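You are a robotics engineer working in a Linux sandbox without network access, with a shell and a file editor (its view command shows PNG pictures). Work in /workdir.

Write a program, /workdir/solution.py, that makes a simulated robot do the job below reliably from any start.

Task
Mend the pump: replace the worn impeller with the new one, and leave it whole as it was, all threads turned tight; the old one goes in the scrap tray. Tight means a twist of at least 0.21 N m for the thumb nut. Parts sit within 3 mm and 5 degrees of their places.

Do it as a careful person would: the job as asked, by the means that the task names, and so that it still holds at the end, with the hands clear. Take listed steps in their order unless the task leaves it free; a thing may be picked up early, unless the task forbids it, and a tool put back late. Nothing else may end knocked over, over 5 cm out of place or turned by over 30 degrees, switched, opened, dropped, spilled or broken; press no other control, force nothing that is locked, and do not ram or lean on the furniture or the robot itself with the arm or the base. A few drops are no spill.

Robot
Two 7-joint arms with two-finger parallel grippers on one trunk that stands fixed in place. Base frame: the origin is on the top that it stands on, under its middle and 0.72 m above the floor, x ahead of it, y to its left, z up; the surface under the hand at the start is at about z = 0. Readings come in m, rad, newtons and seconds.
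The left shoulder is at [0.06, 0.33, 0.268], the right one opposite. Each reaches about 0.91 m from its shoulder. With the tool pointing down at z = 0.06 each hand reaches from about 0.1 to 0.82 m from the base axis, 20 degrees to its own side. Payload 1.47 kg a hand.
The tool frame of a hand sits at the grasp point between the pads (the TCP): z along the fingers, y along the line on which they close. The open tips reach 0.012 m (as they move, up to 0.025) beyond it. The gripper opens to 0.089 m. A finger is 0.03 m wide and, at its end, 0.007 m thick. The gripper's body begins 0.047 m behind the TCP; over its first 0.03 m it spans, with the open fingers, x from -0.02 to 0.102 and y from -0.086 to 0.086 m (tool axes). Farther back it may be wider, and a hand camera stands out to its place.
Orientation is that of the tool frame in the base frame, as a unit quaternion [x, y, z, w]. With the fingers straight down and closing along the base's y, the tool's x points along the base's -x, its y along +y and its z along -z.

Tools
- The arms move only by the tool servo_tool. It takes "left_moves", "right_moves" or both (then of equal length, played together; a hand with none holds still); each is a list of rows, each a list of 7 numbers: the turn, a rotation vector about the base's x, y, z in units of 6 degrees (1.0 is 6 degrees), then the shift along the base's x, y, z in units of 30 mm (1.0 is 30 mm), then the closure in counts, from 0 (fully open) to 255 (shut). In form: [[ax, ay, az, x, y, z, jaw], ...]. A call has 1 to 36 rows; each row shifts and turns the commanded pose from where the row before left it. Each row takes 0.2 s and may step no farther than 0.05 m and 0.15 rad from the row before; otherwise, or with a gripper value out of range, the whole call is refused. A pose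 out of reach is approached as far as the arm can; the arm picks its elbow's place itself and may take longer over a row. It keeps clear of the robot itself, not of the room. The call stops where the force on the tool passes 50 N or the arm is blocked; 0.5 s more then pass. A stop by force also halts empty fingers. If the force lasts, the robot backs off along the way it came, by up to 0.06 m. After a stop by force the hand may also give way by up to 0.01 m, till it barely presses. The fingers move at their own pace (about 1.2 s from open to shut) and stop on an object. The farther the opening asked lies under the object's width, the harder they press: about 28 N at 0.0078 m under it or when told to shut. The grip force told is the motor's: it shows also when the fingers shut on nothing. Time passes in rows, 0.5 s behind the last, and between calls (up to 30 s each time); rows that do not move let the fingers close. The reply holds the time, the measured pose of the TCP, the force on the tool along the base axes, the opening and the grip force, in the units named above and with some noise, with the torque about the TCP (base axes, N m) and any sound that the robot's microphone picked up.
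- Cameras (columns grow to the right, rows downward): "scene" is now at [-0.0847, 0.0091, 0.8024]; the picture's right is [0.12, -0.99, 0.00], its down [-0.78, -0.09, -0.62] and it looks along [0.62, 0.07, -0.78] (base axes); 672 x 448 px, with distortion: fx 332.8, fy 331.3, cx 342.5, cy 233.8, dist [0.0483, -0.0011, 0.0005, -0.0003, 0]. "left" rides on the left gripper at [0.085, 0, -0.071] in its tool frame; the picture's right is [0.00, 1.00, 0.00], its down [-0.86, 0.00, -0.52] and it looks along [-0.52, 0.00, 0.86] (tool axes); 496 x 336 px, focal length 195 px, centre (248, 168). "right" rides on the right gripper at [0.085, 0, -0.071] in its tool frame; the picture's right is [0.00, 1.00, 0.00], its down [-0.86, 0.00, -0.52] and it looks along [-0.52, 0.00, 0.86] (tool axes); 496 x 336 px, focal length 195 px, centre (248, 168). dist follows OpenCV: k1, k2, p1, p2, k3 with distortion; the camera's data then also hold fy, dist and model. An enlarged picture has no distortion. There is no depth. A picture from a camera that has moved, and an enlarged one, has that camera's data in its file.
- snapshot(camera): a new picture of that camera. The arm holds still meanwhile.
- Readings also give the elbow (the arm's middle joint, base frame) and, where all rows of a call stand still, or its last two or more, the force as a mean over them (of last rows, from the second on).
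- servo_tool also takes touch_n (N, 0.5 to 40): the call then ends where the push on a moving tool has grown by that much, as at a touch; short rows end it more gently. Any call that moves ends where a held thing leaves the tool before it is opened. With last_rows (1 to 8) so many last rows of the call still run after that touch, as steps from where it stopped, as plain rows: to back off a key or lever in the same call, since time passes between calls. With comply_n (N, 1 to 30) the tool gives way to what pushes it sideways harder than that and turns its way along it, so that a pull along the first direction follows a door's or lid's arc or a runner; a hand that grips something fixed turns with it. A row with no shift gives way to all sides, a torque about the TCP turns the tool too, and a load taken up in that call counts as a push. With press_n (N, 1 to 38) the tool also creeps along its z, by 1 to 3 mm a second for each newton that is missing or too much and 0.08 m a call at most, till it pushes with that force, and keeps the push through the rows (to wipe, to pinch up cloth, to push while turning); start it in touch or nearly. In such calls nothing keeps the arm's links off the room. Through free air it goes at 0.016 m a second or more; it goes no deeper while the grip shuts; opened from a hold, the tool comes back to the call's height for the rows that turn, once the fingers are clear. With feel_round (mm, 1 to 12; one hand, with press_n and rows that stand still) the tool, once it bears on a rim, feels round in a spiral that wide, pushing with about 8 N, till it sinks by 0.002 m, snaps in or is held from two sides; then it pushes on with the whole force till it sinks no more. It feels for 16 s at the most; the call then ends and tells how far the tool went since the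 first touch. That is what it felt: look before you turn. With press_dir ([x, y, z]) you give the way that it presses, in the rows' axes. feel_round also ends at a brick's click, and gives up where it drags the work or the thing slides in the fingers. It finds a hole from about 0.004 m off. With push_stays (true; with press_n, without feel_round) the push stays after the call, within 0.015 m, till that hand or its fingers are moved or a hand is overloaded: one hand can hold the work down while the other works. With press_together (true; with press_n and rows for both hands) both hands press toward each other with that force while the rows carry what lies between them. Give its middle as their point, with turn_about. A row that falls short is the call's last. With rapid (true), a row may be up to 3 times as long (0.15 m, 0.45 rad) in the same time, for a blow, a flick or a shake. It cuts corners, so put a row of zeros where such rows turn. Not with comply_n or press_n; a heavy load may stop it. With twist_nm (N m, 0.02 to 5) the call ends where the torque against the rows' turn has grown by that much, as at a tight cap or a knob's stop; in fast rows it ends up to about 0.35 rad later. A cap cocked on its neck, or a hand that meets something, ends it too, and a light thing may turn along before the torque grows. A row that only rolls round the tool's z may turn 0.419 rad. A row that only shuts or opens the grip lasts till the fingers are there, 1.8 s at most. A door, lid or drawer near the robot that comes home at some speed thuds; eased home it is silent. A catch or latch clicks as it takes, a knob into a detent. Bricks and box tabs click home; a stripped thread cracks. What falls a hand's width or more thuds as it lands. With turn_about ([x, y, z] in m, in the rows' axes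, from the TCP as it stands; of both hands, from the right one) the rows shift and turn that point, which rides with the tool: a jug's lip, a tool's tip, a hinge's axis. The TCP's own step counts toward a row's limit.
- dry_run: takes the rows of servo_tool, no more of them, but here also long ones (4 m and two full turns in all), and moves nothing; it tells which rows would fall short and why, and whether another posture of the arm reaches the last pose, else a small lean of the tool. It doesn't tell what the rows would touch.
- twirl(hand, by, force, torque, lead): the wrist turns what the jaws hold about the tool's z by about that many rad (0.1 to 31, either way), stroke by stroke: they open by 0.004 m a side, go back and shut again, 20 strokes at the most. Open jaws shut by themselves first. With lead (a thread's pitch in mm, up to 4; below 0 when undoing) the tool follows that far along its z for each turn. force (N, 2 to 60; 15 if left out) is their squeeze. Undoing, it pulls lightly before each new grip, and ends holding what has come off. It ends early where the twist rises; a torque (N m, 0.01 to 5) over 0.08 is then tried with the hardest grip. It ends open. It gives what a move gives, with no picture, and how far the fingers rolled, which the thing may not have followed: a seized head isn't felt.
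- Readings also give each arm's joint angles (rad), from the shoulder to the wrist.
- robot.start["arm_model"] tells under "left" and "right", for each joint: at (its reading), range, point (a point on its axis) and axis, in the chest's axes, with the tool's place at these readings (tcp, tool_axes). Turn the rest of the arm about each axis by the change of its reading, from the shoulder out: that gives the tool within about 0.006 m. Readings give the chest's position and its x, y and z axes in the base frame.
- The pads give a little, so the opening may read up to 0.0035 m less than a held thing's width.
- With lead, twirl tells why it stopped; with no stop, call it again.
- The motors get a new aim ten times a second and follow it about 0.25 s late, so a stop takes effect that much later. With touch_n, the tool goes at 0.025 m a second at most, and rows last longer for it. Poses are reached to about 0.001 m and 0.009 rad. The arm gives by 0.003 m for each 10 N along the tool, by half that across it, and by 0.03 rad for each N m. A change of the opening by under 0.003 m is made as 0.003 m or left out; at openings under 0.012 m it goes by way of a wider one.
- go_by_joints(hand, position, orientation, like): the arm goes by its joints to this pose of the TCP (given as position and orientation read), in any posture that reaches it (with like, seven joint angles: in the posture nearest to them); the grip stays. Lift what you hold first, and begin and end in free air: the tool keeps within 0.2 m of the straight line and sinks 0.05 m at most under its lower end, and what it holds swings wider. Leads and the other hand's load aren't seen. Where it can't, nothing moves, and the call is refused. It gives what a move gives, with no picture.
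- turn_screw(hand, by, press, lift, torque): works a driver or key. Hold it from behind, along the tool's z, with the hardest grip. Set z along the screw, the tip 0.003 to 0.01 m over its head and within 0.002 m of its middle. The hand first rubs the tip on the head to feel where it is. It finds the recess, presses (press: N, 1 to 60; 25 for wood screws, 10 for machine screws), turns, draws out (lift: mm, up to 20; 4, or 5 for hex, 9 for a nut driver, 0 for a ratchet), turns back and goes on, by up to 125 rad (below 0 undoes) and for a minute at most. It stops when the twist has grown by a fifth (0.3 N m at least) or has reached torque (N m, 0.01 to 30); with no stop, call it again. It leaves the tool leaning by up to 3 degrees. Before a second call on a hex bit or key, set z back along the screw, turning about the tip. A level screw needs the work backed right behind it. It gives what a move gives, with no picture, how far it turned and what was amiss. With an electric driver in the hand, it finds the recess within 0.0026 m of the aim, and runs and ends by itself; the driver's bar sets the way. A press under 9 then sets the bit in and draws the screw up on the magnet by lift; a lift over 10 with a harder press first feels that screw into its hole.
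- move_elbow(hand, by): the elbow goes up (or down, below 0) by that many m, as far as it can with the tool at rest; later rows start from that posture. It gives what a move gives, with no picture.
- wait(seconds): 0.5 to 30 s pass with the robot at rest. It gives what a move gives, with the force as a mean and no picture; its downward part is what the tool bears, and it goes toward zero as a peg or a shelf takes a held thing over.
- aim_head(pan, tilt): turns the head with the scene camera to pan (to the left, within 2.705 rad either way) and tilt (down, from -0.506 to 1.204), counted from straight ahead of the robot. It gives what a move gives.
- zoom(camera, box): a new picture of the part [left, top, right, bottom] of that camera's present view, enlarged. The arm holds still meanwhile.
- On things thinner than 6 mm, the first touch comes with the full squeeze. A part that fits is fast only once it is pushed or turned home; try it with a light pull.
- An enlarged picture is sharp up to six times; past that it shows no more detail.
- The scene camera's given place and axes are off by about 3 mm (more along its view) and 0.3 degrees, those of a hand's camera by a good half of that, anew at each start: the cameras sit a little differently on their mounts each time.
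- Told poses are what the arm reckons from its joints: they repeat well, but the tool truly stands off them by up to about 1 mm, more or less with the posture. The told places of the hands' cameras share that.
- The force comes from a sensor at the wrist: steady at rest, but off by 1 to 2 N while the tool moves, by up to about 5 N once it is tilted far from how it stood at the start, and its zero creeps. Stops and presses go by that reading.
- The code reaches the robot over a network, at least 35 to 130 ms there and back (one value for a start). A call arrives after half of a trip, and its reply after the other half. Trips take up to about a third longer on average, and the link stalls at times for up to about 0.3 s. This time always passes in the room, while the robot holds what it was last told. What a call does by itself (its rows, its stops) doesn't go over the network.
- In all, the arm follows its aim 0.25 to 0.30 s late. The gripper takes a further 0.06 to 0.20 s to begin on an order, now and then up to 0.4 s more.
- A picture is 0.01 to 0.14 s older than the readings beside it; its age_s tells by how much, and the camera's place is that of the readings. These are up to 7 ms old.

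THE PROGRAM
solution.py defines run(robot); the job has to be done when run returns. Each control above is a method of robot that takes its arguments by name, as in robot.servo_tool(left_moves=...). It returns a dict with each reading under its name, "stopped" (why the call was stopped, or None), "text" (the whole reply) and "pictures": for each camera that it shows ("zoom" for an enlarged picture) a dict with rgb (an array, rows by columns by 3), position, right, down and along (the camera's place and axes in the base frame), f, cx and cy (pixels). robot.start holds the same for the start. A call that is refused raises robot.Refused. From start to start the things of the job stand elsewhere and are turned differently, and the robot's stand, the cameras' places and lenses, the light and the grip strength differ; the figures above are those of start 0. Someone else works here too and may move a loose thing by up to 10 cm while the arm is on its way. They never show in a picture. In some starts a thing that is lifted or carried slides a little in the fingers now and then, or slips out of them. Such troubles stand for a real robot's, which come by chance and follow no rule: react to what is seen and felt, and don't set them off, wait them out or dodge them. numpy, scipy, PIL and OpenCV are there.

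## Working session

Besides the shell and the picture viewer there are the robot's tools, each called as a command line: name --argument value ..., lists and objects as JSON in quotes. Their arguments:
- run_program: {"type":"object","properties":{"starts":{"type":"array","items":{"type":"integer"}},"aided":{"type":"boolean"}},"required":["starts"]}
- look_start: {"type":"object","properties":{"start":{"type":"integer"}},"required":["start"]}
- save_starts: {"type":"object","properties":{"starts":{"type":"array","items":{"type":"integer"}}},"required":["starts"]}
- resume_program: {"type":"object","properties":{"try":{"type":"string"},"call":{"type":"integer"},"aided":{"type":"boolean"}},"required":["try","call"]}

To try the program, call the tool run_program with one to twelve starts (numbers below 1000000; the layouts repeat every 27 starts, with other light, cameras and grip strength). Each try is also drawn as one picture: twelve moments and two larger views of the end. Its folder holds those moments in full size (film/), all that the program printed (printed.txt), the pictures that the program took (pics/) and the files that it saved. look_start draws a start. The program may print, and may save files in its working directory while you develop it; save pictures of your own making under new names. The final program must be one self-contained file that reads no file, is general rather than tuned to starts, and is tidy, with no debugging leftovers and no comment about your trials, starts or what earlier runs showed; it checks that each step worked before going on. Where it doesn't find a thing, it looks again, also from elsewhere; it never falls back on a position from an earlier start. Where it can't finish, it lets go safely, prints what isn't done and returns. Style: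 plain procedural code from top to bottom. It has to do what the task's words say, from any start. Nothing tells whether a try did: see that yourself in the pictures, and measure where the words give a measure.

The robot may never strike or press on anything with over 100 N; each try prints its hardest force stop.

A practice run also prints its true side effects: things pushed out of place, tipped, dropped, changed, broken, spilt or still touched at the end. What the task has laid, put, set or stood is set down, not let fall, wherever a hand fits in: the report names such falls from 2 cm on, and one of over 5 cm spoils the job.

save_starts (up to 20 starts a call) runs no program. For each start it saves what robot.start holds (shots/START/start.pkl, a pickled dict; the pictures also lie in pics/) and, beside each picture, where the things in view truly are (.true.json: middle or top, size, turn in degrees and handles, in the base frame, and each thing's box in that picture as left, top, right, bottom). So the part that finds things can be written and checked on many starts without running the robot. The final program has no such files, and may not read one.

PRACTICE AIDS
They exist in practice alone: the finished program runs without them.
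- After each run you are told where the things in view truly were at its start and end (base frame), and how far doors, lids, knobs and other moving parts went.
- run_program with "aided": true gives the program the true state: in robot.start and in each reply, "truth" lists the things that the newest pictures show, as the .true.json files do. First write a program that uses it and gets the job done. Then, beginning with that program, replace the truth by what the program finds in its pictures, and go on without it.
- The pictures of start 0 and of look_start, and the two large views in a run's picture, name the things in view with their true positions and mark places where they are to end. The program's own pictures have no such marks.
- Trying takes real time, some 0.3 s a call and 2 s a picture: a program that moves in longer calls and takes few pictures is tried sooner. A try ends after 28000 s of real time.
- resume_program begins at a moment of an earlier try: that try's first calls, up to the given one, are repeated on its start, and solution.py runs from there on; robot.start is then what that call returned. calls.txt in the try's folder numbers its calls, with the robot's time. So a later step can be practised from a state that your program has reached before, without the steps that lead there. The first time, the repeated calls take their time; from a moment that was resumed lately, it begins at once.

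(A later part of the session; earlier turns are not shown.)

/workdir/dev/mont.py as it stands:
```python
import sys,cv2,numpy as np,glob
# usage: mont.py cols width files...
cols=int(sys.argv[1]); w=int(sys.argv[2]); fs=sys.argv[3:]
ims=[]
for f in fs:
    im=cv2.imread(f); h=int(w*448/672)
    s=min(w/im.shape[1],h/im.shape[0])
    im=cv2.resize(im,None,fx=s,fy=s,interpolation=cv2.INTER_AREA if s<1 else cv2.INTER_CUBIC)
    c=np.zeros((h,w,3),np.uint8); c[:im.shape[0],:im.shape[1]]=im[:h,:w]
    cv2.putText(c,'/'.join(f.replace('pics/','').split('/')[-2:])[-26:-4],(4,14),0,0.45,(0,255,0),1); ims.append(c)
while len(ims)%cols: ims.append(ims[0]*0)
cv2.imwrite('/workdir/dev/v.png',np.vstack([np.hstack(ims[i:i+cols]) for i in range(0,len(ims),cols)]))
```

```bash
cd /workdir; cat dev/lib0.py dev/e1.py dev/list.py; python3 dev/list.py; ls runs/010_start0 runs/004_start0 runs/011_start7 runs/003_start13; cat shots/0/pics/000_scene.true.json | head -c 3000
```

```text
import numpy as np, cv2, pickle
from scipy.spatial.transform import Rotation as Rot
np.set_printoptions(precision=4,suppress=True,linewidth=150)
S={}
def keep(r):
    for k,v in r.items():
        if k!='pictures': S[k]=v
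    return r
def pos(h): return np.array(S[h+'_position'])
def rot(h): return Rot.from_quat(S[h+'_orientation'])
def down(yaw):
    return Rot.from_euler('z',yaw)*Rot.from_quat([0,1,0,0])
def counts(w): return float(np.clip(255*(1-w/0.089),0,255))
JAW={'left':0,'right':0}
def move(robot,h,p=None,R=None,w=None,step=0.035,turn=0.12,tail=0,**kw):
    p0,R0=pos(h),rot(h)
    p=p0 if p is None else np.array(p); R=R0 if R is None else R
    if w is not None: JAW[h]=counts(w)
    d=p-p0; rv=(R*R0.inv()).as_rotvec()
    n=max(1,int(np.ceil(max(np.linalg.norm(d)/step,np.linalg.norm(rv)/turn))))
    rows=[list(rv/n/np.radians(6))+list(d/n/0.03)+[JAW[h]] for _ in range(n)]+[[0]*6+[JAW[h]]]*tail
    while rows:
        r=keep(robot.servo_tool(**{h+'_moves':[[float(x) for x in q] for q in rows[:36]]},**kw)); rows=rows[36:]
        if r['stopped']: print('STOP',r['stopped']); break
    return r
def st(h,tag=''):
    print(tag,'t',S['time'],'p',pos(h),'F',S[h+'_contact_force'],'M',S[h+'_moment'],'w',S[h+'_gripper_width'],'g',S[h+'_grip_force'],'yaw',round(np.degrees((rot(h)*down(0).inv()).as_rotvec()[2]),1))
def save(n,p):
    cv2.imwrite(n+'.png',p['rgb'][:,:,::-1]); pickle.dump((p,{k:v for k,v in S.items()}),open(n+'.pkl','wb'))
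def proj(c,P):
    d=np.array(P)-c['position']; z=d@c['along']
    return np.array([c['cx']+c['f']*(d@c['right'])/z,c['cy']+c['f']*(d@c['down'])/z])
def zoomat(robot,h,P,half,name):
    R=rot(h); c=dict(position=pos(h)+R.apply([0.085,0,-0.071]),right=R.apply([0,1,0]),down=R.apply([-0.8545,0,-0.5195]),along=R.apply([-0.5195,0,0.8545]),f=194.6,cx=248,cy=168)
    u,v=proj(c,P); s=half*194.6/((np.array(P)-c['position'])@c['along'])
    box=[int(max(0,u-s*1.476)),int(max(0,v-s)),int(min(496,u+s*1.476)),int(min(336,v+s))]
    r=keep(robot.zoom(camera=h,box=box)); save(name,r['pictures']['zoom']); return r
def extra(r):
    std=('time','left_','right_','chest','head')
    return ' | '.join(l for l in r['text'].split('\n') if not l.startswith(std))
def truth(name):
    t=S.get('truth'); t=t['things'] if isinstance(t,dict) else t
    return [x for x in t if x['name']==name]
def rows(robot,h,rr,**kw):
    return keep(robot.servo_tool(**{h+'_moves':[[float(x) for x in q] for q in rr]},**kw))
def roll(robot,h,a,rate=0.41,**kw):
    n=int(np.ceil(abs(a)/rate)); z=rot(h).apply([0,0,1])
    return rows(robot,h,[list(z*a/n/np.radians(6))+[0,0,0,JAW[h]]]*n,**kw)
def jaw(robot,h,w):
    JAW[h]=counts(w); return rows(robot,h,[[0]*6+[JAW[h]]])
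def J(h): return np.array(S[h+'_joint angles'])
SH={'left':np.array([0.06,0.33]),'right':np.array([0.06,-0.33])}
def att(heading,lean=0.0):
    return Rot.from_euler('z',heading)*Rot.from_euler('y',-lean)*Rot.from_quat([1,0,0,0])
def wrap(a): return (a+np.pi)%(2*np.pi)-np.pi
def azim(h,p): d=np.array(p)[:2]-SH[h]; return np.arctan2(d[1],d[0])
def spin_now(h): return J(h)[6]*(1 if h=='left' else -1)
def head_now(h):
    y=rot(h).apply([0,1,0]); return np.arctan2(y[0],-y[1])
def lean_now(h):
    z=rot(h).apply([0,0,1]); a=head_now(h); return np.arctan2(z[0]*np.cos(a)+z[1]*np.sin(a),-z[2])
def go(robot,h,p,heading=None,lean=0.0,w=None,step=0.04,**kw):
    p=np.array(p,float); p0=pos(h); h0=head_now(h); l0=lean_now(h)
    if heading is None: heading=h0
    if w is not None: JAW[h]=counts(w)
    s0=spin_now(h)+wrap(h0-azim(h,p0)-spin_now(h)); s1=wrap(heading-azim(h,p))
    dh=s1-s0+wrap(azim(h,p)-azim(h,p0))
    n=max(1,int(np.ceil(max(np.linalg.norm(p-p0)/step,np.hypot(dh,lean-l0)/0.14))))
    rr=[];P,R=p0,rot(h)
    for i in range(1,n+1):
        t=i/n; P1=p0+(p-p0)*t; R1=att(h0+dh*t,l0+(lean-l0)*t)
        rr.append(list((R1*R.inv()).as_rotvec()/np.radians(6))+list((P1-P)/0.03)+[JAW[h]]); P,R=P1,R1
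    while rr:
        r=rows(robot,h,rr[:36],**kw); rr=rr[36:]
        if r['stopped']:
            if 'as was asked' not in r['stopped']: raise Exception(r['stopped'])
            break
    return r
def undo(robot,h,N):
    go(robot,h,N+[0,0,0.08],azim(h,N)-2.8,w=0.045); go(robot,h,N+[0,0,0.018],step=0.02); go(robot,h,N+[0,0,0.018])
    jaw(robot,h,0.0)
    for i in range(12):
        z=rot(h).apply([0,0,1]); k=0.4/np.radians(6); o=counts(0.037)
        rows(robot,h,[list(-z*k)+[0,0,0,255]]*14)
        r=go(robot,h,pos(h)+[0,0,0.008],step=0.004,touch_n=8); st(h,'pull')
        if not r['stopped']: return
        JAW[h]=255
        d=(np.array([N[0],N[1],N[2]+0.018+0.00089*(i+1)])-pos(h))/0.03
        rows(robot,h,[[0]*6+[o],[0,0,0,*d,o]]+[list(z*k)+[0,0,0,o]]*14+[[0]*6+[255]])
    raise Exception('not off')
def snap(robot,h,name): save(name,keep(robot.snapshot(camera=h))['pictures'][h])
import time
def cyl(h,az,r,z): return np.array([*(SH[h]+r*np.array([np.cos(az),np.sin(az)])),z])
def path(h,p0,h0,l0,s0,p,heading,lean,n):
    a0,a1=azim(h,p0),azim(h,p); r0,r1=np.linalg.norm(p0[:2]-SH[h]),np.linalg.norm(p[:2]-SH[h]); s1=wrap(heading-a1)
    return [(cyl(h,a0+(a1-a0)*t,r0+(r1-r0)*t,p0[2]+(p[2]-p0[2])*t),att(a0+(a1-a0)*t+s0+(s1-s0)*t,l0+(lean-l0)*t)) for t in np.arange(1,n+1)/n]
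def torows(h,ps):
    rr=[];P,R=pos(h),rot(h)
    for P1,R1 in ps:
        rr.append([float(x) for x in list((R1*R.inv()).as_rotvec()/np.radians(6))+list((P1-P)/0.03)+[JAW[h]]]); P,R=P1,R1
    return rr
def cgo(robot,h,p,heading,lean=0,n=36):
    s0=spin_now(h)+wrap(head_now(h)-azim(h,pos(h))-spin_now(h))
    r=rows(robot,h,torows(h,path(h,pos(h),0,lean_now(h),s0,np.array(p),heading,lean,n))); print(h,pos(h),J(h),S[h+'_elbow'],extra(r)[60:])
def run(robot):
    keep(robot.start)
    for h,sg in (('left',1),('right',-1)):
        move(robot,h,[*pos(h)[:2],0.45])
        cgo(robot,h,cyl(h,sg*1.57,0.27,0.48),sg*1.57)
    snap(robot,'scene','sc')
    h='right'; JAW[h]=counts(0.04)
    cgo(robot,h,[0.3,0.05,0.3],1.0,n=24)
    T=np.array([0.18,0.316,0.05])
    for lean in (-0.35,0,0.26,0.52):
        out=[]
        for k in range(12):
            hd=k*np.pi/6; p=T-att(hd,lean).apply([0,0,0.017])+[0,0,-0.017]
            s0=spin_now(h); ps=path(h,pos(h),0,0,s0,p+[0,0,0.1],hd,lean,6); ps+=[(p,att(hd,lean))]
            t=time.time(); r=robot.dry_run(right_moves=torows(h,ps))
            print(lean,k*30,round(time.time()-t,1),r['text'][22:150])
    for d in ([0.0,0,-0.1],[0.02,0,0],[0,0.02,0],[0,0,0.02],[0.002,0,0],[0.0005,0,0],[0.0005,0,0],[-0.0005,0,0]):
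        p0=pos(h); move(robot,h,p0+d); a=pos(h)-p0-d; keep(robot.wait(seconds=0.5)); b=pos(h)-p0-d; keep(robot.wait(seconds=1)); print(d,a*1000,b*1000,(pos(h)-p0-d)*1000)
import json,pickle,glob,sys
for s in range(27):
    th={}
    L=[]
    for c in ['scene','left','right']:
        for t in json.load(open(f'shots/{s}/pics/000_{c}.true.json'))['things']:
            k=(t['name'],tuple(t.get('centre',t.get('top'))))
            if k not in th: th[k]=t
    d=pickle.load(open(f'shots/{s}/start.pkl','rb'))
    print(s,'L',d['left_position'],d['left_orientation'],'R',d['right_position'],d['head pan, tilt'], d['chest position'])
    for k in sorted(th):
        t=th[k]; print('    ',k[0],k[1],t['size'],t['yaw'],t.get('tilt'))
0 L [0.4062, 0.2218, 0.2907] [0.0, 1.0, 0.0, 0.001] R [0.3817, -0.0883, 0.3815] [0.12, 0.895] [-0.0001, -0.0001, 0.2679]
     leaflet (0.646, -0.262, 0.133) [0.42, 0.193, 0.265] 180.0 0
     new impeller (0.669, 0.108, 0.02) [0.072, 0.072, 0.04] -52.0 0
     pump cover (0.45, 0.06, 0.09) [0.162, 0.106, 0.036] 180.0 0
     scrap (0.67, -0.06, 0.004) [0.136, 0.136] 180.0 None
     thumb nut (0.382, 0.06, 0.089) [0.028, 0.028, 0.018] 180.0 0
     thumb nut (0.518, 0.06, 0.089) [0.028, 0.028, 0.018] 180.0 0
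     worn impeller (0.45, 0.06, 0.072) [0.072, 0.072, 0.04] 180.0 0
1 L [0.3682, 0.1335, 0.3243] [0.001, 1.0, 0.0, 0.0] R [0.4397, -0.1449, 0.2905] [-0.084, 0.923] [-0.0002, -0.0, 0.268]
     leaflet (0.604, -0.283, 0.133) [0.42, 0.193, 0.265] -176.0 0
     new impeller (0.393, -0.075, 0.02) [0.072, 0.072, 0.04] 152.0 0
     pump cover (0.45, 0.06, 0.09) [0.162, 0.106, 0.036] -180.0 0
     scrap (0.67, -0.06, 0.004) [0.136, 0.136] -180.0 None
     scrap tray (0.67, -0.06, 0.018) [0.15, 0.15, 0.035] -180.0 0
     thumb nut (0.382, 0.06, 0.089) [0.028, 0.028, 0.018] -180.0 0
     thumb nut (0.518, 0.06, 0.089) [0.028, 0.028, 0.018] -180.0 0
     worn impeller (0.45, 0.06, 0.072) [0.072, 0.072, 0.04] -180.0 0
2 L [0.397, 0.407, 0.2972] [0.0, 1.0, 0.0, 0.0] R [0.3913, 0.0213, 0.3679] [0.112, 1.122] [0.0002, 0.0001, 0.268]
     leaflet (0.553, 0.134, 0.133) [0.42, 0.193, 0.265] -100.0 0
     new impeller (0.09, 0.17, 0.02) [0.072, 0.072, 0.04] 156.0 0
     pump cover (0.24, 0.05, 0.09) [0.162, 0.106, 0.036] -90.0 0
     scrap (0.297, 0.228, 0.004) [0.136, 0.136] 166.0 None
     scrap tray (0.297, 0.228, 0.018) [0.15, 0.15, 0.035] 166.0 0
     thumb nut (0.24, -0.018, 0.089) [0.028, 0.028, 0.018] -90.0 0
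     thumb nut (0.24, 0.118, 0.089) [0.028, 0.028, 0.018] -90.0 0
     worn impeller (0.24, 0.05, 0.072) [0.072, 0.072, 0.04] -90.0 0
3 L [0.4015, 0.2301, 0.2922] [0.0, 1.0, 0.001, 0.001] R [0.3818, -0.0863, 0.3569] [0.223, 0.901] [-0.0, -0.0, 0.2679]
     leaflet (0.633, -0.195, 0.133) [0.42, 0.193, 0.265] -163.0 0
     new impeller (0.401, 0.046, 0.02) [0.072, 0.072, 0.04] -165.0 0
     pump cover (0.55, 0.06, 0.09) [0.162, 0.106, 0.036] -180.0 0
     scrap (0.788, 0.086, 0.004) [0.136, 0.136] 164.0 None
     thumb nut (0.482, 0.06, 0.089) [0.028, 0.028, 0.018] -180.0 0
     thumb nut (0.618, 0.06, 0.089) [0.028, 0.028, 0.018] -180.0 0
4 L [0.3459, 0.3742, 0.3486] [0.0, 1.0, 0.0, 0.0] R [0.3897, 0.0398, 0.348] [0.595, 0.974] [-0.0, 0.0001, 0.268]
     leaflet (0.617, 0.105, 0.133) [0.42, 0.193, 0.265] -136.0 0
     new impeller (0.389, 0.39, 0.02) [0.072, 0.072, 0.04] -81.0 0
     pump cover (0.311, 0.255, 0.09) [0.162, 0.106, 0.036] -135.0 0
     scrap (0.552, 0.325, 0.004) [0.136, 0.136] -135.0 None
     scrap tray (0.552, 0.325, 0.018) [0.15, 0.15, 0.035] -135.0 0
     thumb nut (0.263, 0.206, 0.089) [0.028, 0.028, 0.018] -135.0 0
     thumb nut (0.359, 0.303, 0.089) [0.028, 0.028, 0.018] -135.0 0
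     worn impeller (0.311, 0.255, 0.072) [0.072, 0.072, 0.04] -135.0 0
5 L [0.3884, -0.051, 0.3293] [0.0, 1.0, 0.0, 0.001] R [0.4123, -0.4956, 0.3869] [-0.377, 0.894] [0.0001, -0.0001, 0.2678]
     leaflet (0.321, -0.537, 0.133) [0.42, 0.193, 0.265] 135.0 0
     new impeller (0.686, -0.243, 0.02) [0.072, 0.072, 0.04] -163.0 0
     pump cover (0.396, -0.17, 0.09) [0.162, 0.106, 0.036] 135.0 0
     scrap (0.467, -0.41, 0.004) [0.136, 0.136] 135.0 None
     scrap tray (0.467, -0.41, 0.018) [0.15, 0.15, 0.035] 135.0 0
     thumb nut (0.348, -0.122, 0.089) [0.028, 0.028, 0.018] 135.0 0
     thumb nut (0.444, -0.218, 0.089) [0.028, 0.028, 0.018] 135.0 0
     worn impeller (0.396, -0.17, 0.072) [0.072, 0.072, 0.04] 135.0 0
6 L [0.4142, 0.2054, 0.2956] [0.001, 1.0, 0.001, 0.001] R [0.3818, -0.0886, 0.3548] [0.03, 0.81] [0.0001, 0.0, 0.268]
     leaflet (0.649, -0.278, 0.133) [0.42, 0.193, 0.265] -179.0 0
     new impeller (0.703, 0.09, 0.02) [0.072, 0.072, 0.04] -43.0 0
     pump cover (0.55, 0.06, 0.09) [0.162, 0.106, 0.036] 180.0 0
     scrap (0.77, -0.06, 0.004) [0.136, 0.136] 180.0 None
     thumb nut (0.482, 0.06, 0.089) [0.028, 0.028, 0.018] 180.0 0
     thumb nut (0.618, 0.06, 0.089) [0.028, 0.028, 0.018] 180.0 0
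7 L [0.1863, 0.7101, 0.3371] [0.0, 1.0, 0.0, 0.0] R [0.389, 0.0457, 0.3091] [0.953, 1.065] [0.0, -0.0, 0.2681]
     leaflet (0.673, 0.137, 0.133) [0.42, 0.193, 0.265] -129.0 0
     new impeller (0.18, 0.316, 0.02) [0.072, 0.072, 0.04] -55.0 0
     pump cover (0.311, 0.255, 0.09) [0.162, 0.106, 0.036] -135.0 0
     scrap (0.472, 0.368, 0.004) [0.136, 0.136] 89.0 None
     scrap tray (0.472, 0.368, 0.018) [0.15, 0.15, 0.035] 89.0 0
     thumb nut (0.263, 0.207, 0.089) [0.028, 0.028, 0.018] -135.0 0
     thumb nut (0.359, 0.303, 0.089) [0.028, 0.028, 0.018] -135.0 0
     worn impeller (0.311, 0.255, 0.072) [0.072, 0.072, 0.04] -135.0 0
8 L [0.3606, 0.1525, 0.3898] [0.0, 1.0, 0.0, 0.0] R [0.3685, -0.1318, 0.3744] [0.122, 0.916] [0.0001, 0.0002, 0.2681]
     leaflet (0.586, -0.284, 0.133) [0.42, 0.193, 0.265] 179.0 0
     new impeller (0.564, 0.085, 0.02) [0.072, 0.072, 0.04] 78.0 0
     pump cover (0.45, 0.06, 0.09) [0.162, 0.106, 0.036] 180.0 0
     scrap (0.67, -0.06, 0.004) [0.136, 0.136] 180.0 None
     thumb nut (0.382, 0.06, 0.089) [0.028, 0.028, 0.018] 180.0 0
     thumb nut (0.518, 0.06, 0.089) [0.028, 0.028, 0.018] 180.0 0
     worn impeller (0.45, 0.06, 0.072) [0.072, 0.072, 0.04] 180.0 0
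9 L [0.3829, 0.2599, 0.3105] [0.001, 1.0, 0.0, 0.0] R [0.388, -0.0529, 0.3275] [0.037, 0.902] [-0.0001, -0.0, 0.268]
     leaflet (0.696, -0.217, 0.133) [0.42, 0.193, 0.265] -180.0 0
     new impeller (0.449, 0.201, 0.02) [0.072, 0.072, 0.04] -109.0 0
     pump cover (0.45, 0.06, 0.09) [0.162, 0.106, 0.036] 180.0 0
     scrap (0.675, 0.078, 0.004) [0.136, 0.136] -145.0 None
     scrap tray (0.675, 0.078, 0.018) [0.15, 0.15, 0.035] -145.0 0
     thumb nut (0.382, 0.06, 0.089) [0.028, 0.028, 0.018] 180.0 0
     thumb nut (0.518, 0.06, 0.089) [0.028, 0.028, 0.018] 180.0 0
     worn impeller (0.45, 0.06, 0.072) [0.072, 0.072, 0.04] 180.0 0
10 L [0.3545, 0.1662, 0.3658] [0.0, 1.0, -0.001, 0.0] R [0.4479, -0.1169, 0.2889] [-0.003, 0.819] [-0.0001, -0.0001, 0.2679]
     leaflet (0.663, -0.273, 0.133) [0.42, 0.193, 0.265] 179.0 0
     new impeller (0.752, 0.2, 0.02) [0.072, 0.072, 0.04] -113.0 0
     pump cover (0.55, 0.06, 0.09) [0.162, 0.106, 0.036] -180.0 0
     scrap (0.77, -0.06, 0.004) [0.136, 0.136] -180.0 None
     scrap tray (0.77, -0.06, 0.018) [0.15, 0.15, 0.035] -180.0 0
     thumb nut (0.482, 0.06, 0.089) [0.028, 0.028, 0.018] -180.0 0
     thumb nut (0.618, 0.06, 0.089) [0.028, 0.028, 0.018] -180.0 0
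11 L [0.3898, 0.2491, 0.2962] [-0.001, 1.0, -0.001, -0.001] R [0.3894, -0.0425, 0.3304] [0.215, 1.093] [-0.0002, 0.0001, 0.2679]
     leaflet (0.496, 0.067, 0.133) [0.42, 0.193, 0.265] -90.0 0
     new impeller (0.1, 0.108, 0.02) [0.072, 0.072, 0.04] 75.0 0
     pump cover (0.19, 0.0, 0.09) [0.162, 0.106, 0.036] -90.0 0
     scrap (0.263, 0.18, 0.004) [0.136, 0.136] 33.0 None
     scrap tray (0.263, 0.18, 0.018) [0.15, 0.15, 0.035] 33.0 0
     thumb nut (0.19, -0.068, 0.089) [0.028, 0.028, 0.018] -90.0 0
     thumb nut (0.19, 0.068, 0.089) [0.028, 0.028, 0.018] -90.0 0
     worn impeller (0.19, 0.0, 0.072) [0.072, 0.072, 0.04] -90.0 0
12 L [0.3522, 0.1712, 0.3383] [0.001, 1.0, -0.001, 0.0] R [0.3701, -0.1278, 0.3675] [-0.005, 0.895] [-0.0001, -0.0001, 0.268]
     leaflet (0.626, -0.265, 0.133) [0.42, 0.193, 0.265] -179.0 0
     new impeller (0.648, 0.181, 0.02) [0.072, 0.072, 0.04] -134.0 0
     pump cover (0.45, 0.06, 0.09) [0.162, 0.106, 0.036] 180.0 0
     scrap (0.67, -0.06, 0.004) [0.136, 0.136] 180.0 None
     thumb nut (0.382, 0.06, 0.089) [0.028, 0.028, 0.018] 180.0 0
     thumb nut (0.518, 0.06, 0.089) [0.028, 0.028, 0.018] 180.0 0
     worn impeller (0.45, 0.06, 0.072) [0.072, 0.072, 0.04] 180.0 0
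13 L [0.3468, 0.3065, 0.3355] [0.0, 1.0, 0.0, 0.001] R [0.4626, 0.0024, 0.3742] [0.18, 1.187] [-0.0, 0.0001, 0.268]
     leaflet (0.521, 0.112, 0.133) [0.42, 0.193, 0.265] -87.0 0
     new impeller (0.064, 0.126, 0.02) [0.072, 0.072, 0.04] 90.0 0
     pump cover (0.24, 0.05, 0.09) [0.162, 0.106, 0.036] -90.0 0
     scrap (0.306, 0.207, 0.004) [0.136, 0.136] -92.0 None
     scrap tray (0.306, 0.207, 0.018) [0.15, 0.15, 0.035] -92.0 0
     thumb nut (0.24, -0.018, 0.089) [0.028, 0.028, 0.018] -90.0 0
     thumb nut (0.24, 0.118, 0.089) [0.028, 0.028, 0.018] -90.0 0
     worn impeller (0.24, 0.05, 0.072) [0.072, 0.072, 0.04] -90.0 0
14 L [0.39, -0.0351, 0.321] [0.0, 1.0, 0.0, 0.0] R [0.3243, -0.4176, 0.379] [-0.494, 0.976] [-0.0, -0.0002, 0.268]
     leaflet (0.199, -0.649, 0.133) [0.42, 0.193, 0.265] 131.0 0
     new impeller (0.496, -0.266, 0.02) [0.072, 0.072, 0.04] -161.0 0
     pump cover (0.29, -0.276, 0.09) [0.162, 0.106, 0.036] 135.0 0
     scrap (0.361, -0.516, 0.004) [0.136, 0.136] 135.0 None
     scrap tray (0.361, -0.516, 0.018) [0.15, 0.15, 0.035] 135.0 0
     thumb nut (0.242, -0.228, 0.089) [0.028, 0.028, 0.018] 135.0 0
     thumb nut (0.338, -0.324, 0.089) [0.028, 0.028, 0.018] 135.0 0
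     worn impeller (0.29, -0.276, 0.072) [0.072, 0.072, 0.04] 135.0 0
15 L [0.4628, -0.0085, 0.3599] [-0.001, 1.0, 0.0, 0.0] R [0.3698, -0.523, 0.3089] [-0.826, 1.021] [0.0, -0.0001, 0.2682]
     leaflet (0.271, -0.59, 0.133) [0.42, 0.193, 0.265] 140.0 0
     new impeller (0.603, -0.256, 0.02) [0.072, 0.072, 0.04] -64.0 0
     pump cover (0.361, -0.205, 0.09) [0.162, 0.106, 0.036] 135.0 0
     scrap (0.431, -0.445, 0.004) [0.136, 0.136] 135.0 None
     scrap tray (0.431, -0.445, 0.018) [0.15, 0.15, 0.035] 135.0 0
     thumb nut (0.313, -0.157, 0.089) [0.028, 0.028, 0.018] 135.0 0
     thumb nut (0.409, -0.253, 0.089) [0.028, 0.028, 0.018] 135.0 0
     worn impeller (0.361, -0.205, 0.072) [0.072, 0.072, 0.04] 135.0 0
16 L [0.3989, 0.2349, 0.3357] [-0.001, 1.0, 0.0, 0.0] R [0.3852, -0.0701, 0.3651] [0.15, 0.97] [0.0002, 0.0001, 0.2679]
     leaflet (0.571, -0.28, 0.133) [0.42, 0.193, 0.265] -175.0 0
     new impeller (0.345, 0.191, 0.02) [0.072, 0.072, 0.04] -59.0 0
     pump cover (0.35, 0.06, 0.09) [0.162, 0.106, 0.036] 180.0 0
     scrap (0.57, -0.06, 0.004) [0.136, 0.136] 180.0 None
     scrap tray (0.57, -0.06, 0.018) [0.15, 0.15, 0.035] 180.0 0
     thumb nut (0.282, 0.06, 0.089) [0.028, 0.028, 0.018] 180.0 0
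     thumb nut (0.418, 0.06, 0.089) [0.028, 0.028, 0.018] 180.0 0
     worn impeller (0.35, 0.06, 0.072) [0.072, 0.072, 0.04] 180.0 0
17 L [0.4041, 0.2251, 0.3244] [0.001, 1.0, 0.0, 0.001] R [0.3764, -0.108, 0.323] [0.0, 0.988] [-0.0001, 0.0002, 0.2679]
     leaflet (0.56, -0.288, 0.133) [0.42, 0.193, 0.265] -176.0 0
     new impeller (0.315, -0.102, 0.02) [0.072, 0.072, 0.04] 174.0 0
     pump cover (0.35, 0.06, 0.09) [0.162, 0.106, 0.036] 180.0 0
     scrap (0.57, -0.06, 0.004) [0.136, 0.136] 180.0 None
     scrap tray (0.57, -0.06, 0.018) [0.15, 0.15, 0.035] 180.0 0
     thumb nut (0.282, 0.06, 0.089) [0.028, 0.028, 0.018] 180.0 0
     thumb nut (0.418, 0.06, 0.089) [0.028, 0.028, 0.018] 180.0 0
     worn impeller (0.35, 0.06, 0.072) [0.072, 0.072, 0.04] 180.0 0
18 L [0.3615, 0.1499, 0.3832] [0.0, 1.0, 0.0, 0.0] R [0.3589, -0.1558, 0.338] [0.024, 0.894] [0.0001, 0.0, 0.2681]
     leaflet (0.637, -0.287, 0.133) [0.42, 0.193, 0.265] -178.0 0
     new impeller (0.637, 0.093, 0.02) [0.072, 0.072, 0.04] -25.0 0
     pump cover (0.45, 0.06, 0.09) [0.162, 0.106, 0.036] 180.0 0
     scrap (0.67, -0.06, 0.004) [0.136, 0.136] 180.0 None
     thumb nut (0.382, 0.06, 0.089) [0.028, 0.028, 0.018] 180.0 0
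     thumb nut (0.518, 0.06, 0.089) [0.028, 0.028, 0.018] 180.0 0
     worn impeller (0.45, 0.06, 0.072) [0.072, 0.072, 0.04] 180.0 0
19 L [0.3495, 0.1771, 0.3421] [0.0, 1.0, 0.0, 0.0] R [0.3668, -0.1375, 0.3094] [0.052, 0.834] [0.0001, -0.0001, 0.2681]
     leaflet (0.632, -0.218, 0.133) [0.42, 0.193, 0.265] -179.0 0
     new impeller (0.55, 0.165, 0.02) [0.072, 0.072, 0.04] -124.0 0
     pump cover (0.55, 0.06, 0.09) [0.162, 0.106, 0.036] -180.0 0
     scrap (0.751, 0.001, 0.004) [0.136, 0.136] 161.0 None
     thumb nut (0.482, 0.06, 0.089) [0.028, 0.028, 0.018] -180.0 0
     thumb nut (0.618, 0.06, 0.089) [0.028, 0.028, 0.018] -180.0 0
20 L [0.3343, 0.2044, 0.3738] [0.0, 1.0, 0.0, 0.0] R [0.3815, -0.0891, 0.3111] [0.162, 1.121] [-0.0001, 0.0001, 0.2681]
     leaflet (0.522, 0.169, 0.133) [0.42, 0.193, 0.265] -89.0 0
     new impeller (0.096, 0.097, 0.02) [0.072, 0.072, 0.04] -85.0 0
     pump cover (0.19, 0.0, 0.09) [0.162, 0.106, 0.036] -90.0 0
     scrap (0.266, 0.172, 0.004) [0.136, 0.136] -41.0 None
     scrap tray (0.266, 0.172, 0.018) [0.15, 0.15, 0.035] -41.0 0
     thumb nut (0.19, -0.068, 0.089) [0.028, 0.028, 0.018] -90.0 0
     thumb nut (0.19, 0.068, 0.089) [0.028, 0.028, 0.018] -90.0 0
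     worn impeller (0.19, 0.0, 0.072) [0.072, 0.072, 0.04] -90.0 0
21 L [0.4052, 0.2236, 0.3129] [0.001, 1.0, 0.0, 0.0] R [0.3681, -0.1323, 0.3449] [-0.002, 0.878] [-0.0002, -0.0001, 0.2679]
     leaflet (0.684, -0.266, 0.133) [0.42, 0.193, 0.265] 176.0 0
     new impeller (0.431, 0.082, 0.02) [0.072, 0.072, 0.04] 108.0 0
     pump cover (0.55, 0.06, 0.09) [0.162, 0.106, 0.036] 180.0 0
     scrap (0.77, -0.06, 0.004) [0.136, 0.136] 180.0 None
     thumb nut (0.482, 0.06, 0.089) [0.028, 0.028, 0.018] 180.0 0
     thumb nut (0.618, 0.06, 0.089) [0.028, 0.028, 0.018] 180.0 0
22 L [0.349, 0.1769, 0.3689] [0.0, 1.0, 0.0, 0.0] R [0.378, -0.1038, 0.3736] [0.232, 0.874] [0.0001, -0.0, 0.268]
     new impeller (0.575, 0.288, 0.02) [0.072, 0.072, 0.04] 80.0 0
     pump cover (0.5, 0.06, 0.09) [0.162, 0.106, 0.036] -180.0 0
     scrap (0.687, 0.021, 0.004) [0.136, 0.136] 42.0 None
     thumb nut (0.432, 0.06, 0.089) [0.028, 0.028, 0.018] -180.0 0
     thumb nut (0.568, 0.06, 0.089) [0.028, 0.028, 0.018] -180.0 0
     worn impeller (0.5, 0.06, 0.072) [0.072, 0.072, 0.04] -180.0 0
23 L [0.3831, 0.2596, 0.3852] [0.0, 1.0, 0.0, 0.0] R [0.3812, -0.0904, 0.3192] [0.066, 0.817] [0.0001, -0.0001, 0.268]
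     leaflet (0.639, -0.273, 0.133) [0.42, 0.193, 0.265] 174.0 0
     new impeller (0.632, 0.173, 0.02) [0.072, 0.072, 0.04] 13.0 0
     pump cover (0.55, 0.06, 0.09) [0.162, 0.106, 0.036] 180.0 0
     scrap (0.766, 0.008, 0.004) [0.136, 0.136] -83.0 None
     thumb nut (0.482, 0.06, 0.089) [0.028, 0.028, 0.018] 180.0 0
     thumb nut (0.618, 0.06, 0.089) [0.028, 0.028, 0.018] 180.0 0
24 L [0.3862, 0.5114, 0.2983] [0.0, 1.0, 0.0, 0.0] R [0.3884, 0.0453, 0.325] [0.524, 0.998] [-0.0001, -0.0, 0.2679]
     leaflet (0.505, 0.085, 0.133) [0.42, 0.193, 0.265] -135.0 0
     new impeller (0.262, 0.405, 0.02) [0.072, 0.072, 0.04] -11.0 0
     pump cover (0.24, 0.255, 0.09) [0.162, 0.106, 0.036] -135.0 0
     scrap (0.481, 0.325, 0.004) [0.136, 0.136] -135.0 None
     scrap tray (0.481, 0.325, 0.018) [0.15, 0.15, 0.035] -135.0 0
     thumb nut (0.192, 0.207, 0.089) [0.028, 0.028, 0.018] -135.0 0
     thumb nut (0.288, 0.303, 0.089) [0.028, 0.028, 0.018] -135.0 0
     worn impeller (0.24, 0.255, 0.072) [0.072, 0.072, 0.04] -135.0 0
25 L [0.3558, 0.1629, 0.3528] [0.001, 1.0, 0.0, 0.0] R [0.3648, -0.143, 0.3644] [0.44, 0.801] [0.0, -0.0001, 0.2679]
     leaflet (0.592, -0.288, 0.133) [0.42, 0.193, 0.265] -179.0 0
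     new impeller (0.481, 0.227, 0.02) [0.072, 0.072, 0.04] -94.0 0
     pump cover (0.5, 0.06, 0.09) [0.162, 0.106, 0.036] 180.0 0
     scrap (0.72, -0.06, 0.004) [0.136, 0.136] 180.0 None
     thumb nut (0.432, 0.06, 0.089) [0.028, 0.028, 0.018] 180.0 0
     thumb nut (0.568, 0.06, 0.089) [0.028, 0.028, 0.018] 180.0 0
     worn impeller (0.5, 0.06, 0.072) [0.072, 0.072, 0.04] 180.0 0
26 L [0.3398, 0.1944, 0.3873] [0.001, 1.0, 0.0, 0.0] R [0.3728, -0.1188, 0.3494] [0.136, 0.89] [0.0001, 0.0001, 0.2679]
     leaflet (0.576, -0.291, 0.133) [0.42, 0.193, 0.265] 178.0 0
     new impeller (0.502, 0.228, 0.02) [0.072, 0.072, 0.04] 25.0 0
     pump cover (0.45, 0.06, 0.09) [0.162, 0.106, 0.036] 180.0 0
     scrap (0.67, -0.06, 0.004) [0.136, 0.136] 180.0 None
     thumb nut (0.382, 0.06, 0.089) [0.028, 0.028, 0.018] 180.0 0
     thumb nut (0.518, 0.06, 0.089) [0.028, 0.028, 0.018] 180.0 0
     worn impeller (0.45, 0.06, 0.072) [0.072, 0.072, 0.04] 180.0 0
runs/003_start13:
calls.txt
film
film.png
leaf.png
leaf1.png
leaf2.png
pics
printed.txt
pump.png
solution.py

runs/004_start0:
a0.pkl
a0.png
a1.pkl
a1.png
a2.pkl
a2.png
a3.pkl
a3.png
a4.pkl
a4.png
calls.txt
film
film.png
pics
printed.txt
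solution.py

runs/010_start0:
c0.pkl
c0.png
c1.pkl
c1.png
c2.pkl
c2.png
c3.pkl
c3.png
c4.pkl
c4.png
calls.txt
film
film.png
i0.pkl
i0.png
n38.pkl
n38.png
n51.pkl
n51.png
pics
printed.txt
s0.pkl
s0.png
s1.pkl
s1.png
s2.pkl
s2.png
solution.py
t38.pkl
t38.png
t51.pkl
t51.png
w0.pkl
w0.png
w1.pkl
w1.png
w2.pkl
w2.png
w3.pkl
w3.png
w4.pkl
w4.png

runs/011_start7:
calls.txt
film
film.png
pics
printed.txt
sc.pkl
sc.png
solution.py
{"time_s": 0.0, "things": [{"name": "new impeller", "centre": [0.669, 0.108, 0.02], "size": [0.072, 0.072, 0.04], "yaw": -52.0, "tilt": 0, "foot_top_z": [0.0, 0.04], "box": [333, 195, 354, 214]}, {"name": "pump cover", "centre": [0.45, 0.06, 0.09], "size": [0.162, 0.106, 0.036], "yaw": 180.0, "tilt": 0, "foot_top_z": [0.072, 0.108], "box": [332, 227, 371, 272]}, {"name": "thumb nut", "centre": [0.518, 0.06, 0.089], "size": [0.028, 0.028, 0.018], "yaw": 180.0, "tilt": 0, "foot_top_z": [0.08, 0.098], "box": [349, 218, 359, 229]}, {"name": "thumb nut", "centre": [0.382, 0.06, 0.089], "size": [0.028, 0.028, 0.018], "yaw": 180.0, "tilt": 0, "foot_top_z": [0.08, 0.098], "box": [342, 258, 354, 270]}, {"name": "worn impeller", "centre": [0.45, 0.06, 0.072], "size": [0.072, 0.072, 0.04], "yaw": 180.0, "tilt": 0, "foot_top_z": [0.052, 0.092]}, {"name": "scrap", "top": [0.67, -0.06, 0.004], "size": [0.136, 0.136], "yaw": 180.0}, {"name": "leaflet", "centre": [0.646, -0.262, 0.133], "size": [0.42, 0.193, 0.265], "yaw": 180.0, "tilt": 0, "foot_top_z": [0.0, 0.265], "box": [427, 107, 530, 282]}]}
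```

View /workdir/dev/v.png

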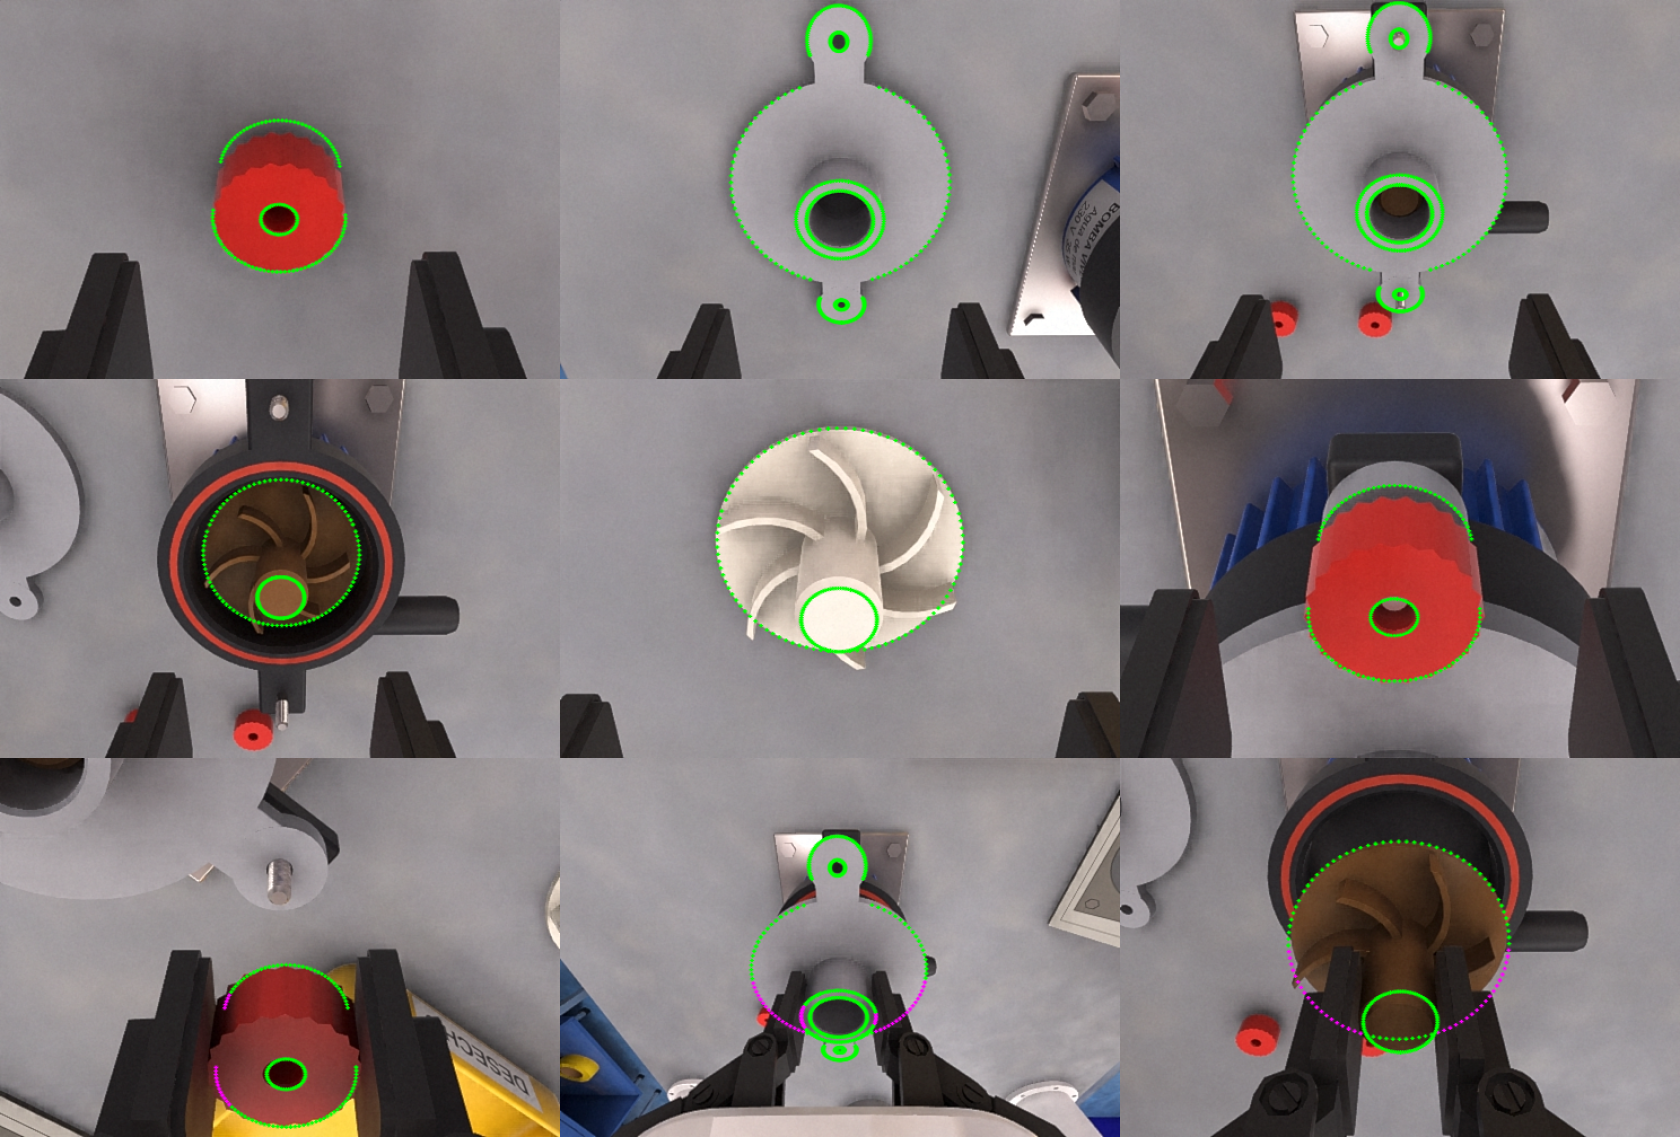

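View /workdir/start0/pics/000_scene.png

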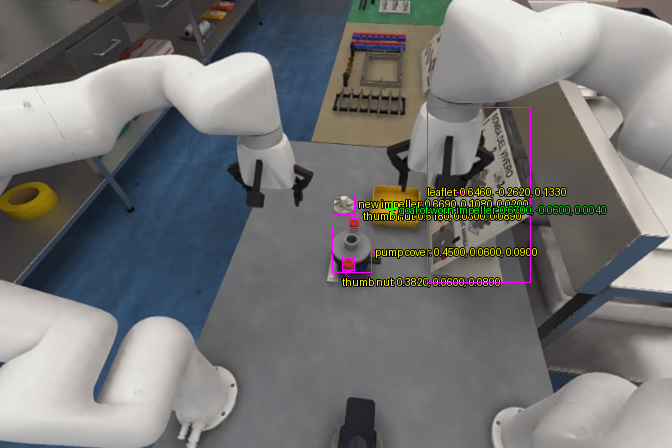

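View /workdir/runs/003_start13/leaf.png

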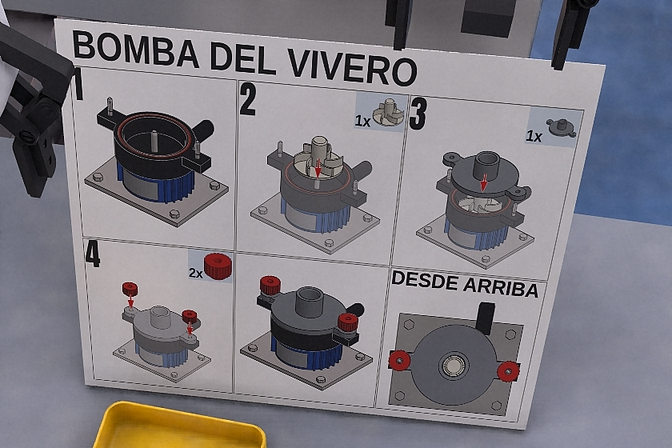

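```bash
cd /workdir; python3 dev/mont.py 3 560 runs/010_start0/t38.png runs/010_start0/t51.png runs/010_start0/n38.png runs/010_start0/s0.png runs/010_start0/s1.png runs/010_start0/s2.png runs/004_start0/a0.png runs/004_start0/a3.png runs/004_start0/a4.png; cat runs/010_start0/printed.txt | head -70 | cut -c1-220
```

```text
pull t 13.4 p [0.3819 0.0604 0.1077] F [0.6, -2.8, -0.2] M [-0.22, 0.03, 0.02] w 0.0272 g 27.5 yaw -59.1
pull t 23.3 p [0.3819 0.0599 0.1083] F [1.2, -0.3, -0.4] M [-0.27, 0.17, 0.03] w 0.0272 g 27.7 yaw -59.5
pull t 33.0 p [0.382  0.0601 0.1093] F [-0.1, 0.5, 0.0] M [-0.06, -0.02, 0.01] w 0.028 g 27.8 yaw -59.5
pull t 43.0 p [0.382  0.0597 0.1101] F [-0.6, 0.1, -0.2] M [-0.01, -0.06, 0.03] w 0.0275 g 28.1 yaw -59.4
pull t 52.6 p [0.382  0.0601 0.1114] F [-2.4, -0.6, 0.8] M [-0.1, -0.13, 0.03] w 0.0272 g 27.7 yaw -58.9
pull t 62.4 p [0.3817 0.06   0.1121] F [-2.1, 0.1, 0.5] M [-0.11, -0.07, -0.01] w 0.0275 g 27.8 yaw -59.3
pull t 72.2 p [0.3825 0.0601 0.1202] F [-0.5, -0.2, -0.4] M [0.02, -0.09, 0.0] w 0.0275 g 27.8 yaw -59.3
[{'name': 'thumb nut', 'centre': [0.518, 0.06, 0.089], 'size': [0.028, 0.028, 0.018], 'yaw': 180.0, 'tilt': 0, 'foot_top_z': [0.08, 0.098]}, {'name': 'thumb nut', 'centre': [0.382, 0.06, 0.143], 'size': [0.028, 0.028, 0.
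set t 82.5 p [0.3002 0.1596 0.0265] F [-0.8, -0.1, 0.1] M [0.02, -0.12, 0.0] w 0.0275 g 27.6 yaw 144.8
pull t 99.0 p [0.5183 0.0596 0.1081] F [-0.2, -1.2, 0.3] M [-0.08, -0.07, 0.02] w 0.0272 g 27.6 yaw -49.5
pull t 108.8 p [0.5181 0.0598 0.1085] F [0.8, -3.9, 0.1] M [0.0, 0.01, -0.01] w 0.028 g 27.9 yaw -49.3
pull t 119.2 p [0.5179 0.0602 0.1093] F [-0.7, -1.9, 0.4] M [-0.05, -0.12, 0.03] w 0.0275 g 27.8 yaw -49.7
pull t 129.0 p [0.5183 0.0596 0.1103] F [0.2, -3.8, -0.1] M [-0.18, -0.1, 0.03] w 0.0269 g 28.2 yaw -49.8
pull t 139.9 p [0.5177 0.0602 0.1114] F [-0.2, -1.7, 0.5] M [-0.02, -0.09, 0.02] w 0.0275 g 28.1 yaw -49.7
pull t 149.9 p [0.5179 0.0599 0.1124] F [-0.1, -3.6, 0.6] M [-0.01, -0.07, -0.01] w 0.028 g 27.4 yaw -49.3
pull t 160.9 p [0.5182 0.0615 0.1198] F [-0.9, -2.6, 0.3] M [-0.05, 0.02, 0.01] w 0.0272 g 27.8 yaw -49.8
[{'name': 'thumb nut', 'centre': [0.519, 0.061, 0.143], 'size': [0.028, 0.028, 0.018], 'yaw': -92.0, 'tilt': 0, 'foot_top_z': [0.134, 0.152]}, {'name': 'thumb nut', 'centre': [0.3, 0.16, 0.009], 'size': [0.028, 0.028, 0.
set t 171.3 p [0.2997 0.08   0.0271] F [-0.3, -0.2, 0.4] M [0.06, -0.05, 0.0] w 0.0272 g 28.0 yaw 133.7
cover t 181.2 p [0.4505 0.0601 0.1115] F [-0.5, -0.3, 0.2] M [0.03, -0.17, -0.03] w 0.0381 g 28.0 yaw 179.7
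lift t 183.9 p [0.4502 0.0605 0.1477] F [-0.1, -0.4, -1.6] M [0.06, -0.02, 0.01] w 0.0381 g 27.9 yaw -179.7
[{'name': 'pump cover', 'centre': [0.45, 0.061, 0.126], 'size': [0.162, 0.106, 0.036], 'yaw': -180.0, 'tilt': 0, 'foot_top_z': [0.108, 0.145]}]
set t 189.6 p [0.4709 0.2196 0.0393] F [-0.5, -0.1, 0.5] M [0.07, -0.01, 0.02] w 0.0381 g 28.0 yaw 179.9
worn t 198.7 p [0.4504 0.0598 0.1005] F [-0.6, -0.9, 0.4] M [-0.04, -0.11, -0.01] w 0.0221 g 28.1 yaw 179.9
lift t 202.0 p [0.4507 0.06   0.1526] F [-0.6, -0.3, -0.7] M [0.06, -0.09, 0.02] w 0.0221 g 28.2 yaw 180.0
[{'name': 'worn impeller', 'centre': [0.45, 0.06, 0.124], 'size': [0.072, 0.072, 0.04], 'yaw': -180.0, 'tilt': 0, 'foot_top_z': [0.104, 0.145]}]
set t 219.1 p [ 0.6585 -0.0116  0.0839] F [-0.3, -0.2, 0.9] M [0.09, -0.06, 0.0] w 0.0216 g 28.1 yaw 161.5
```

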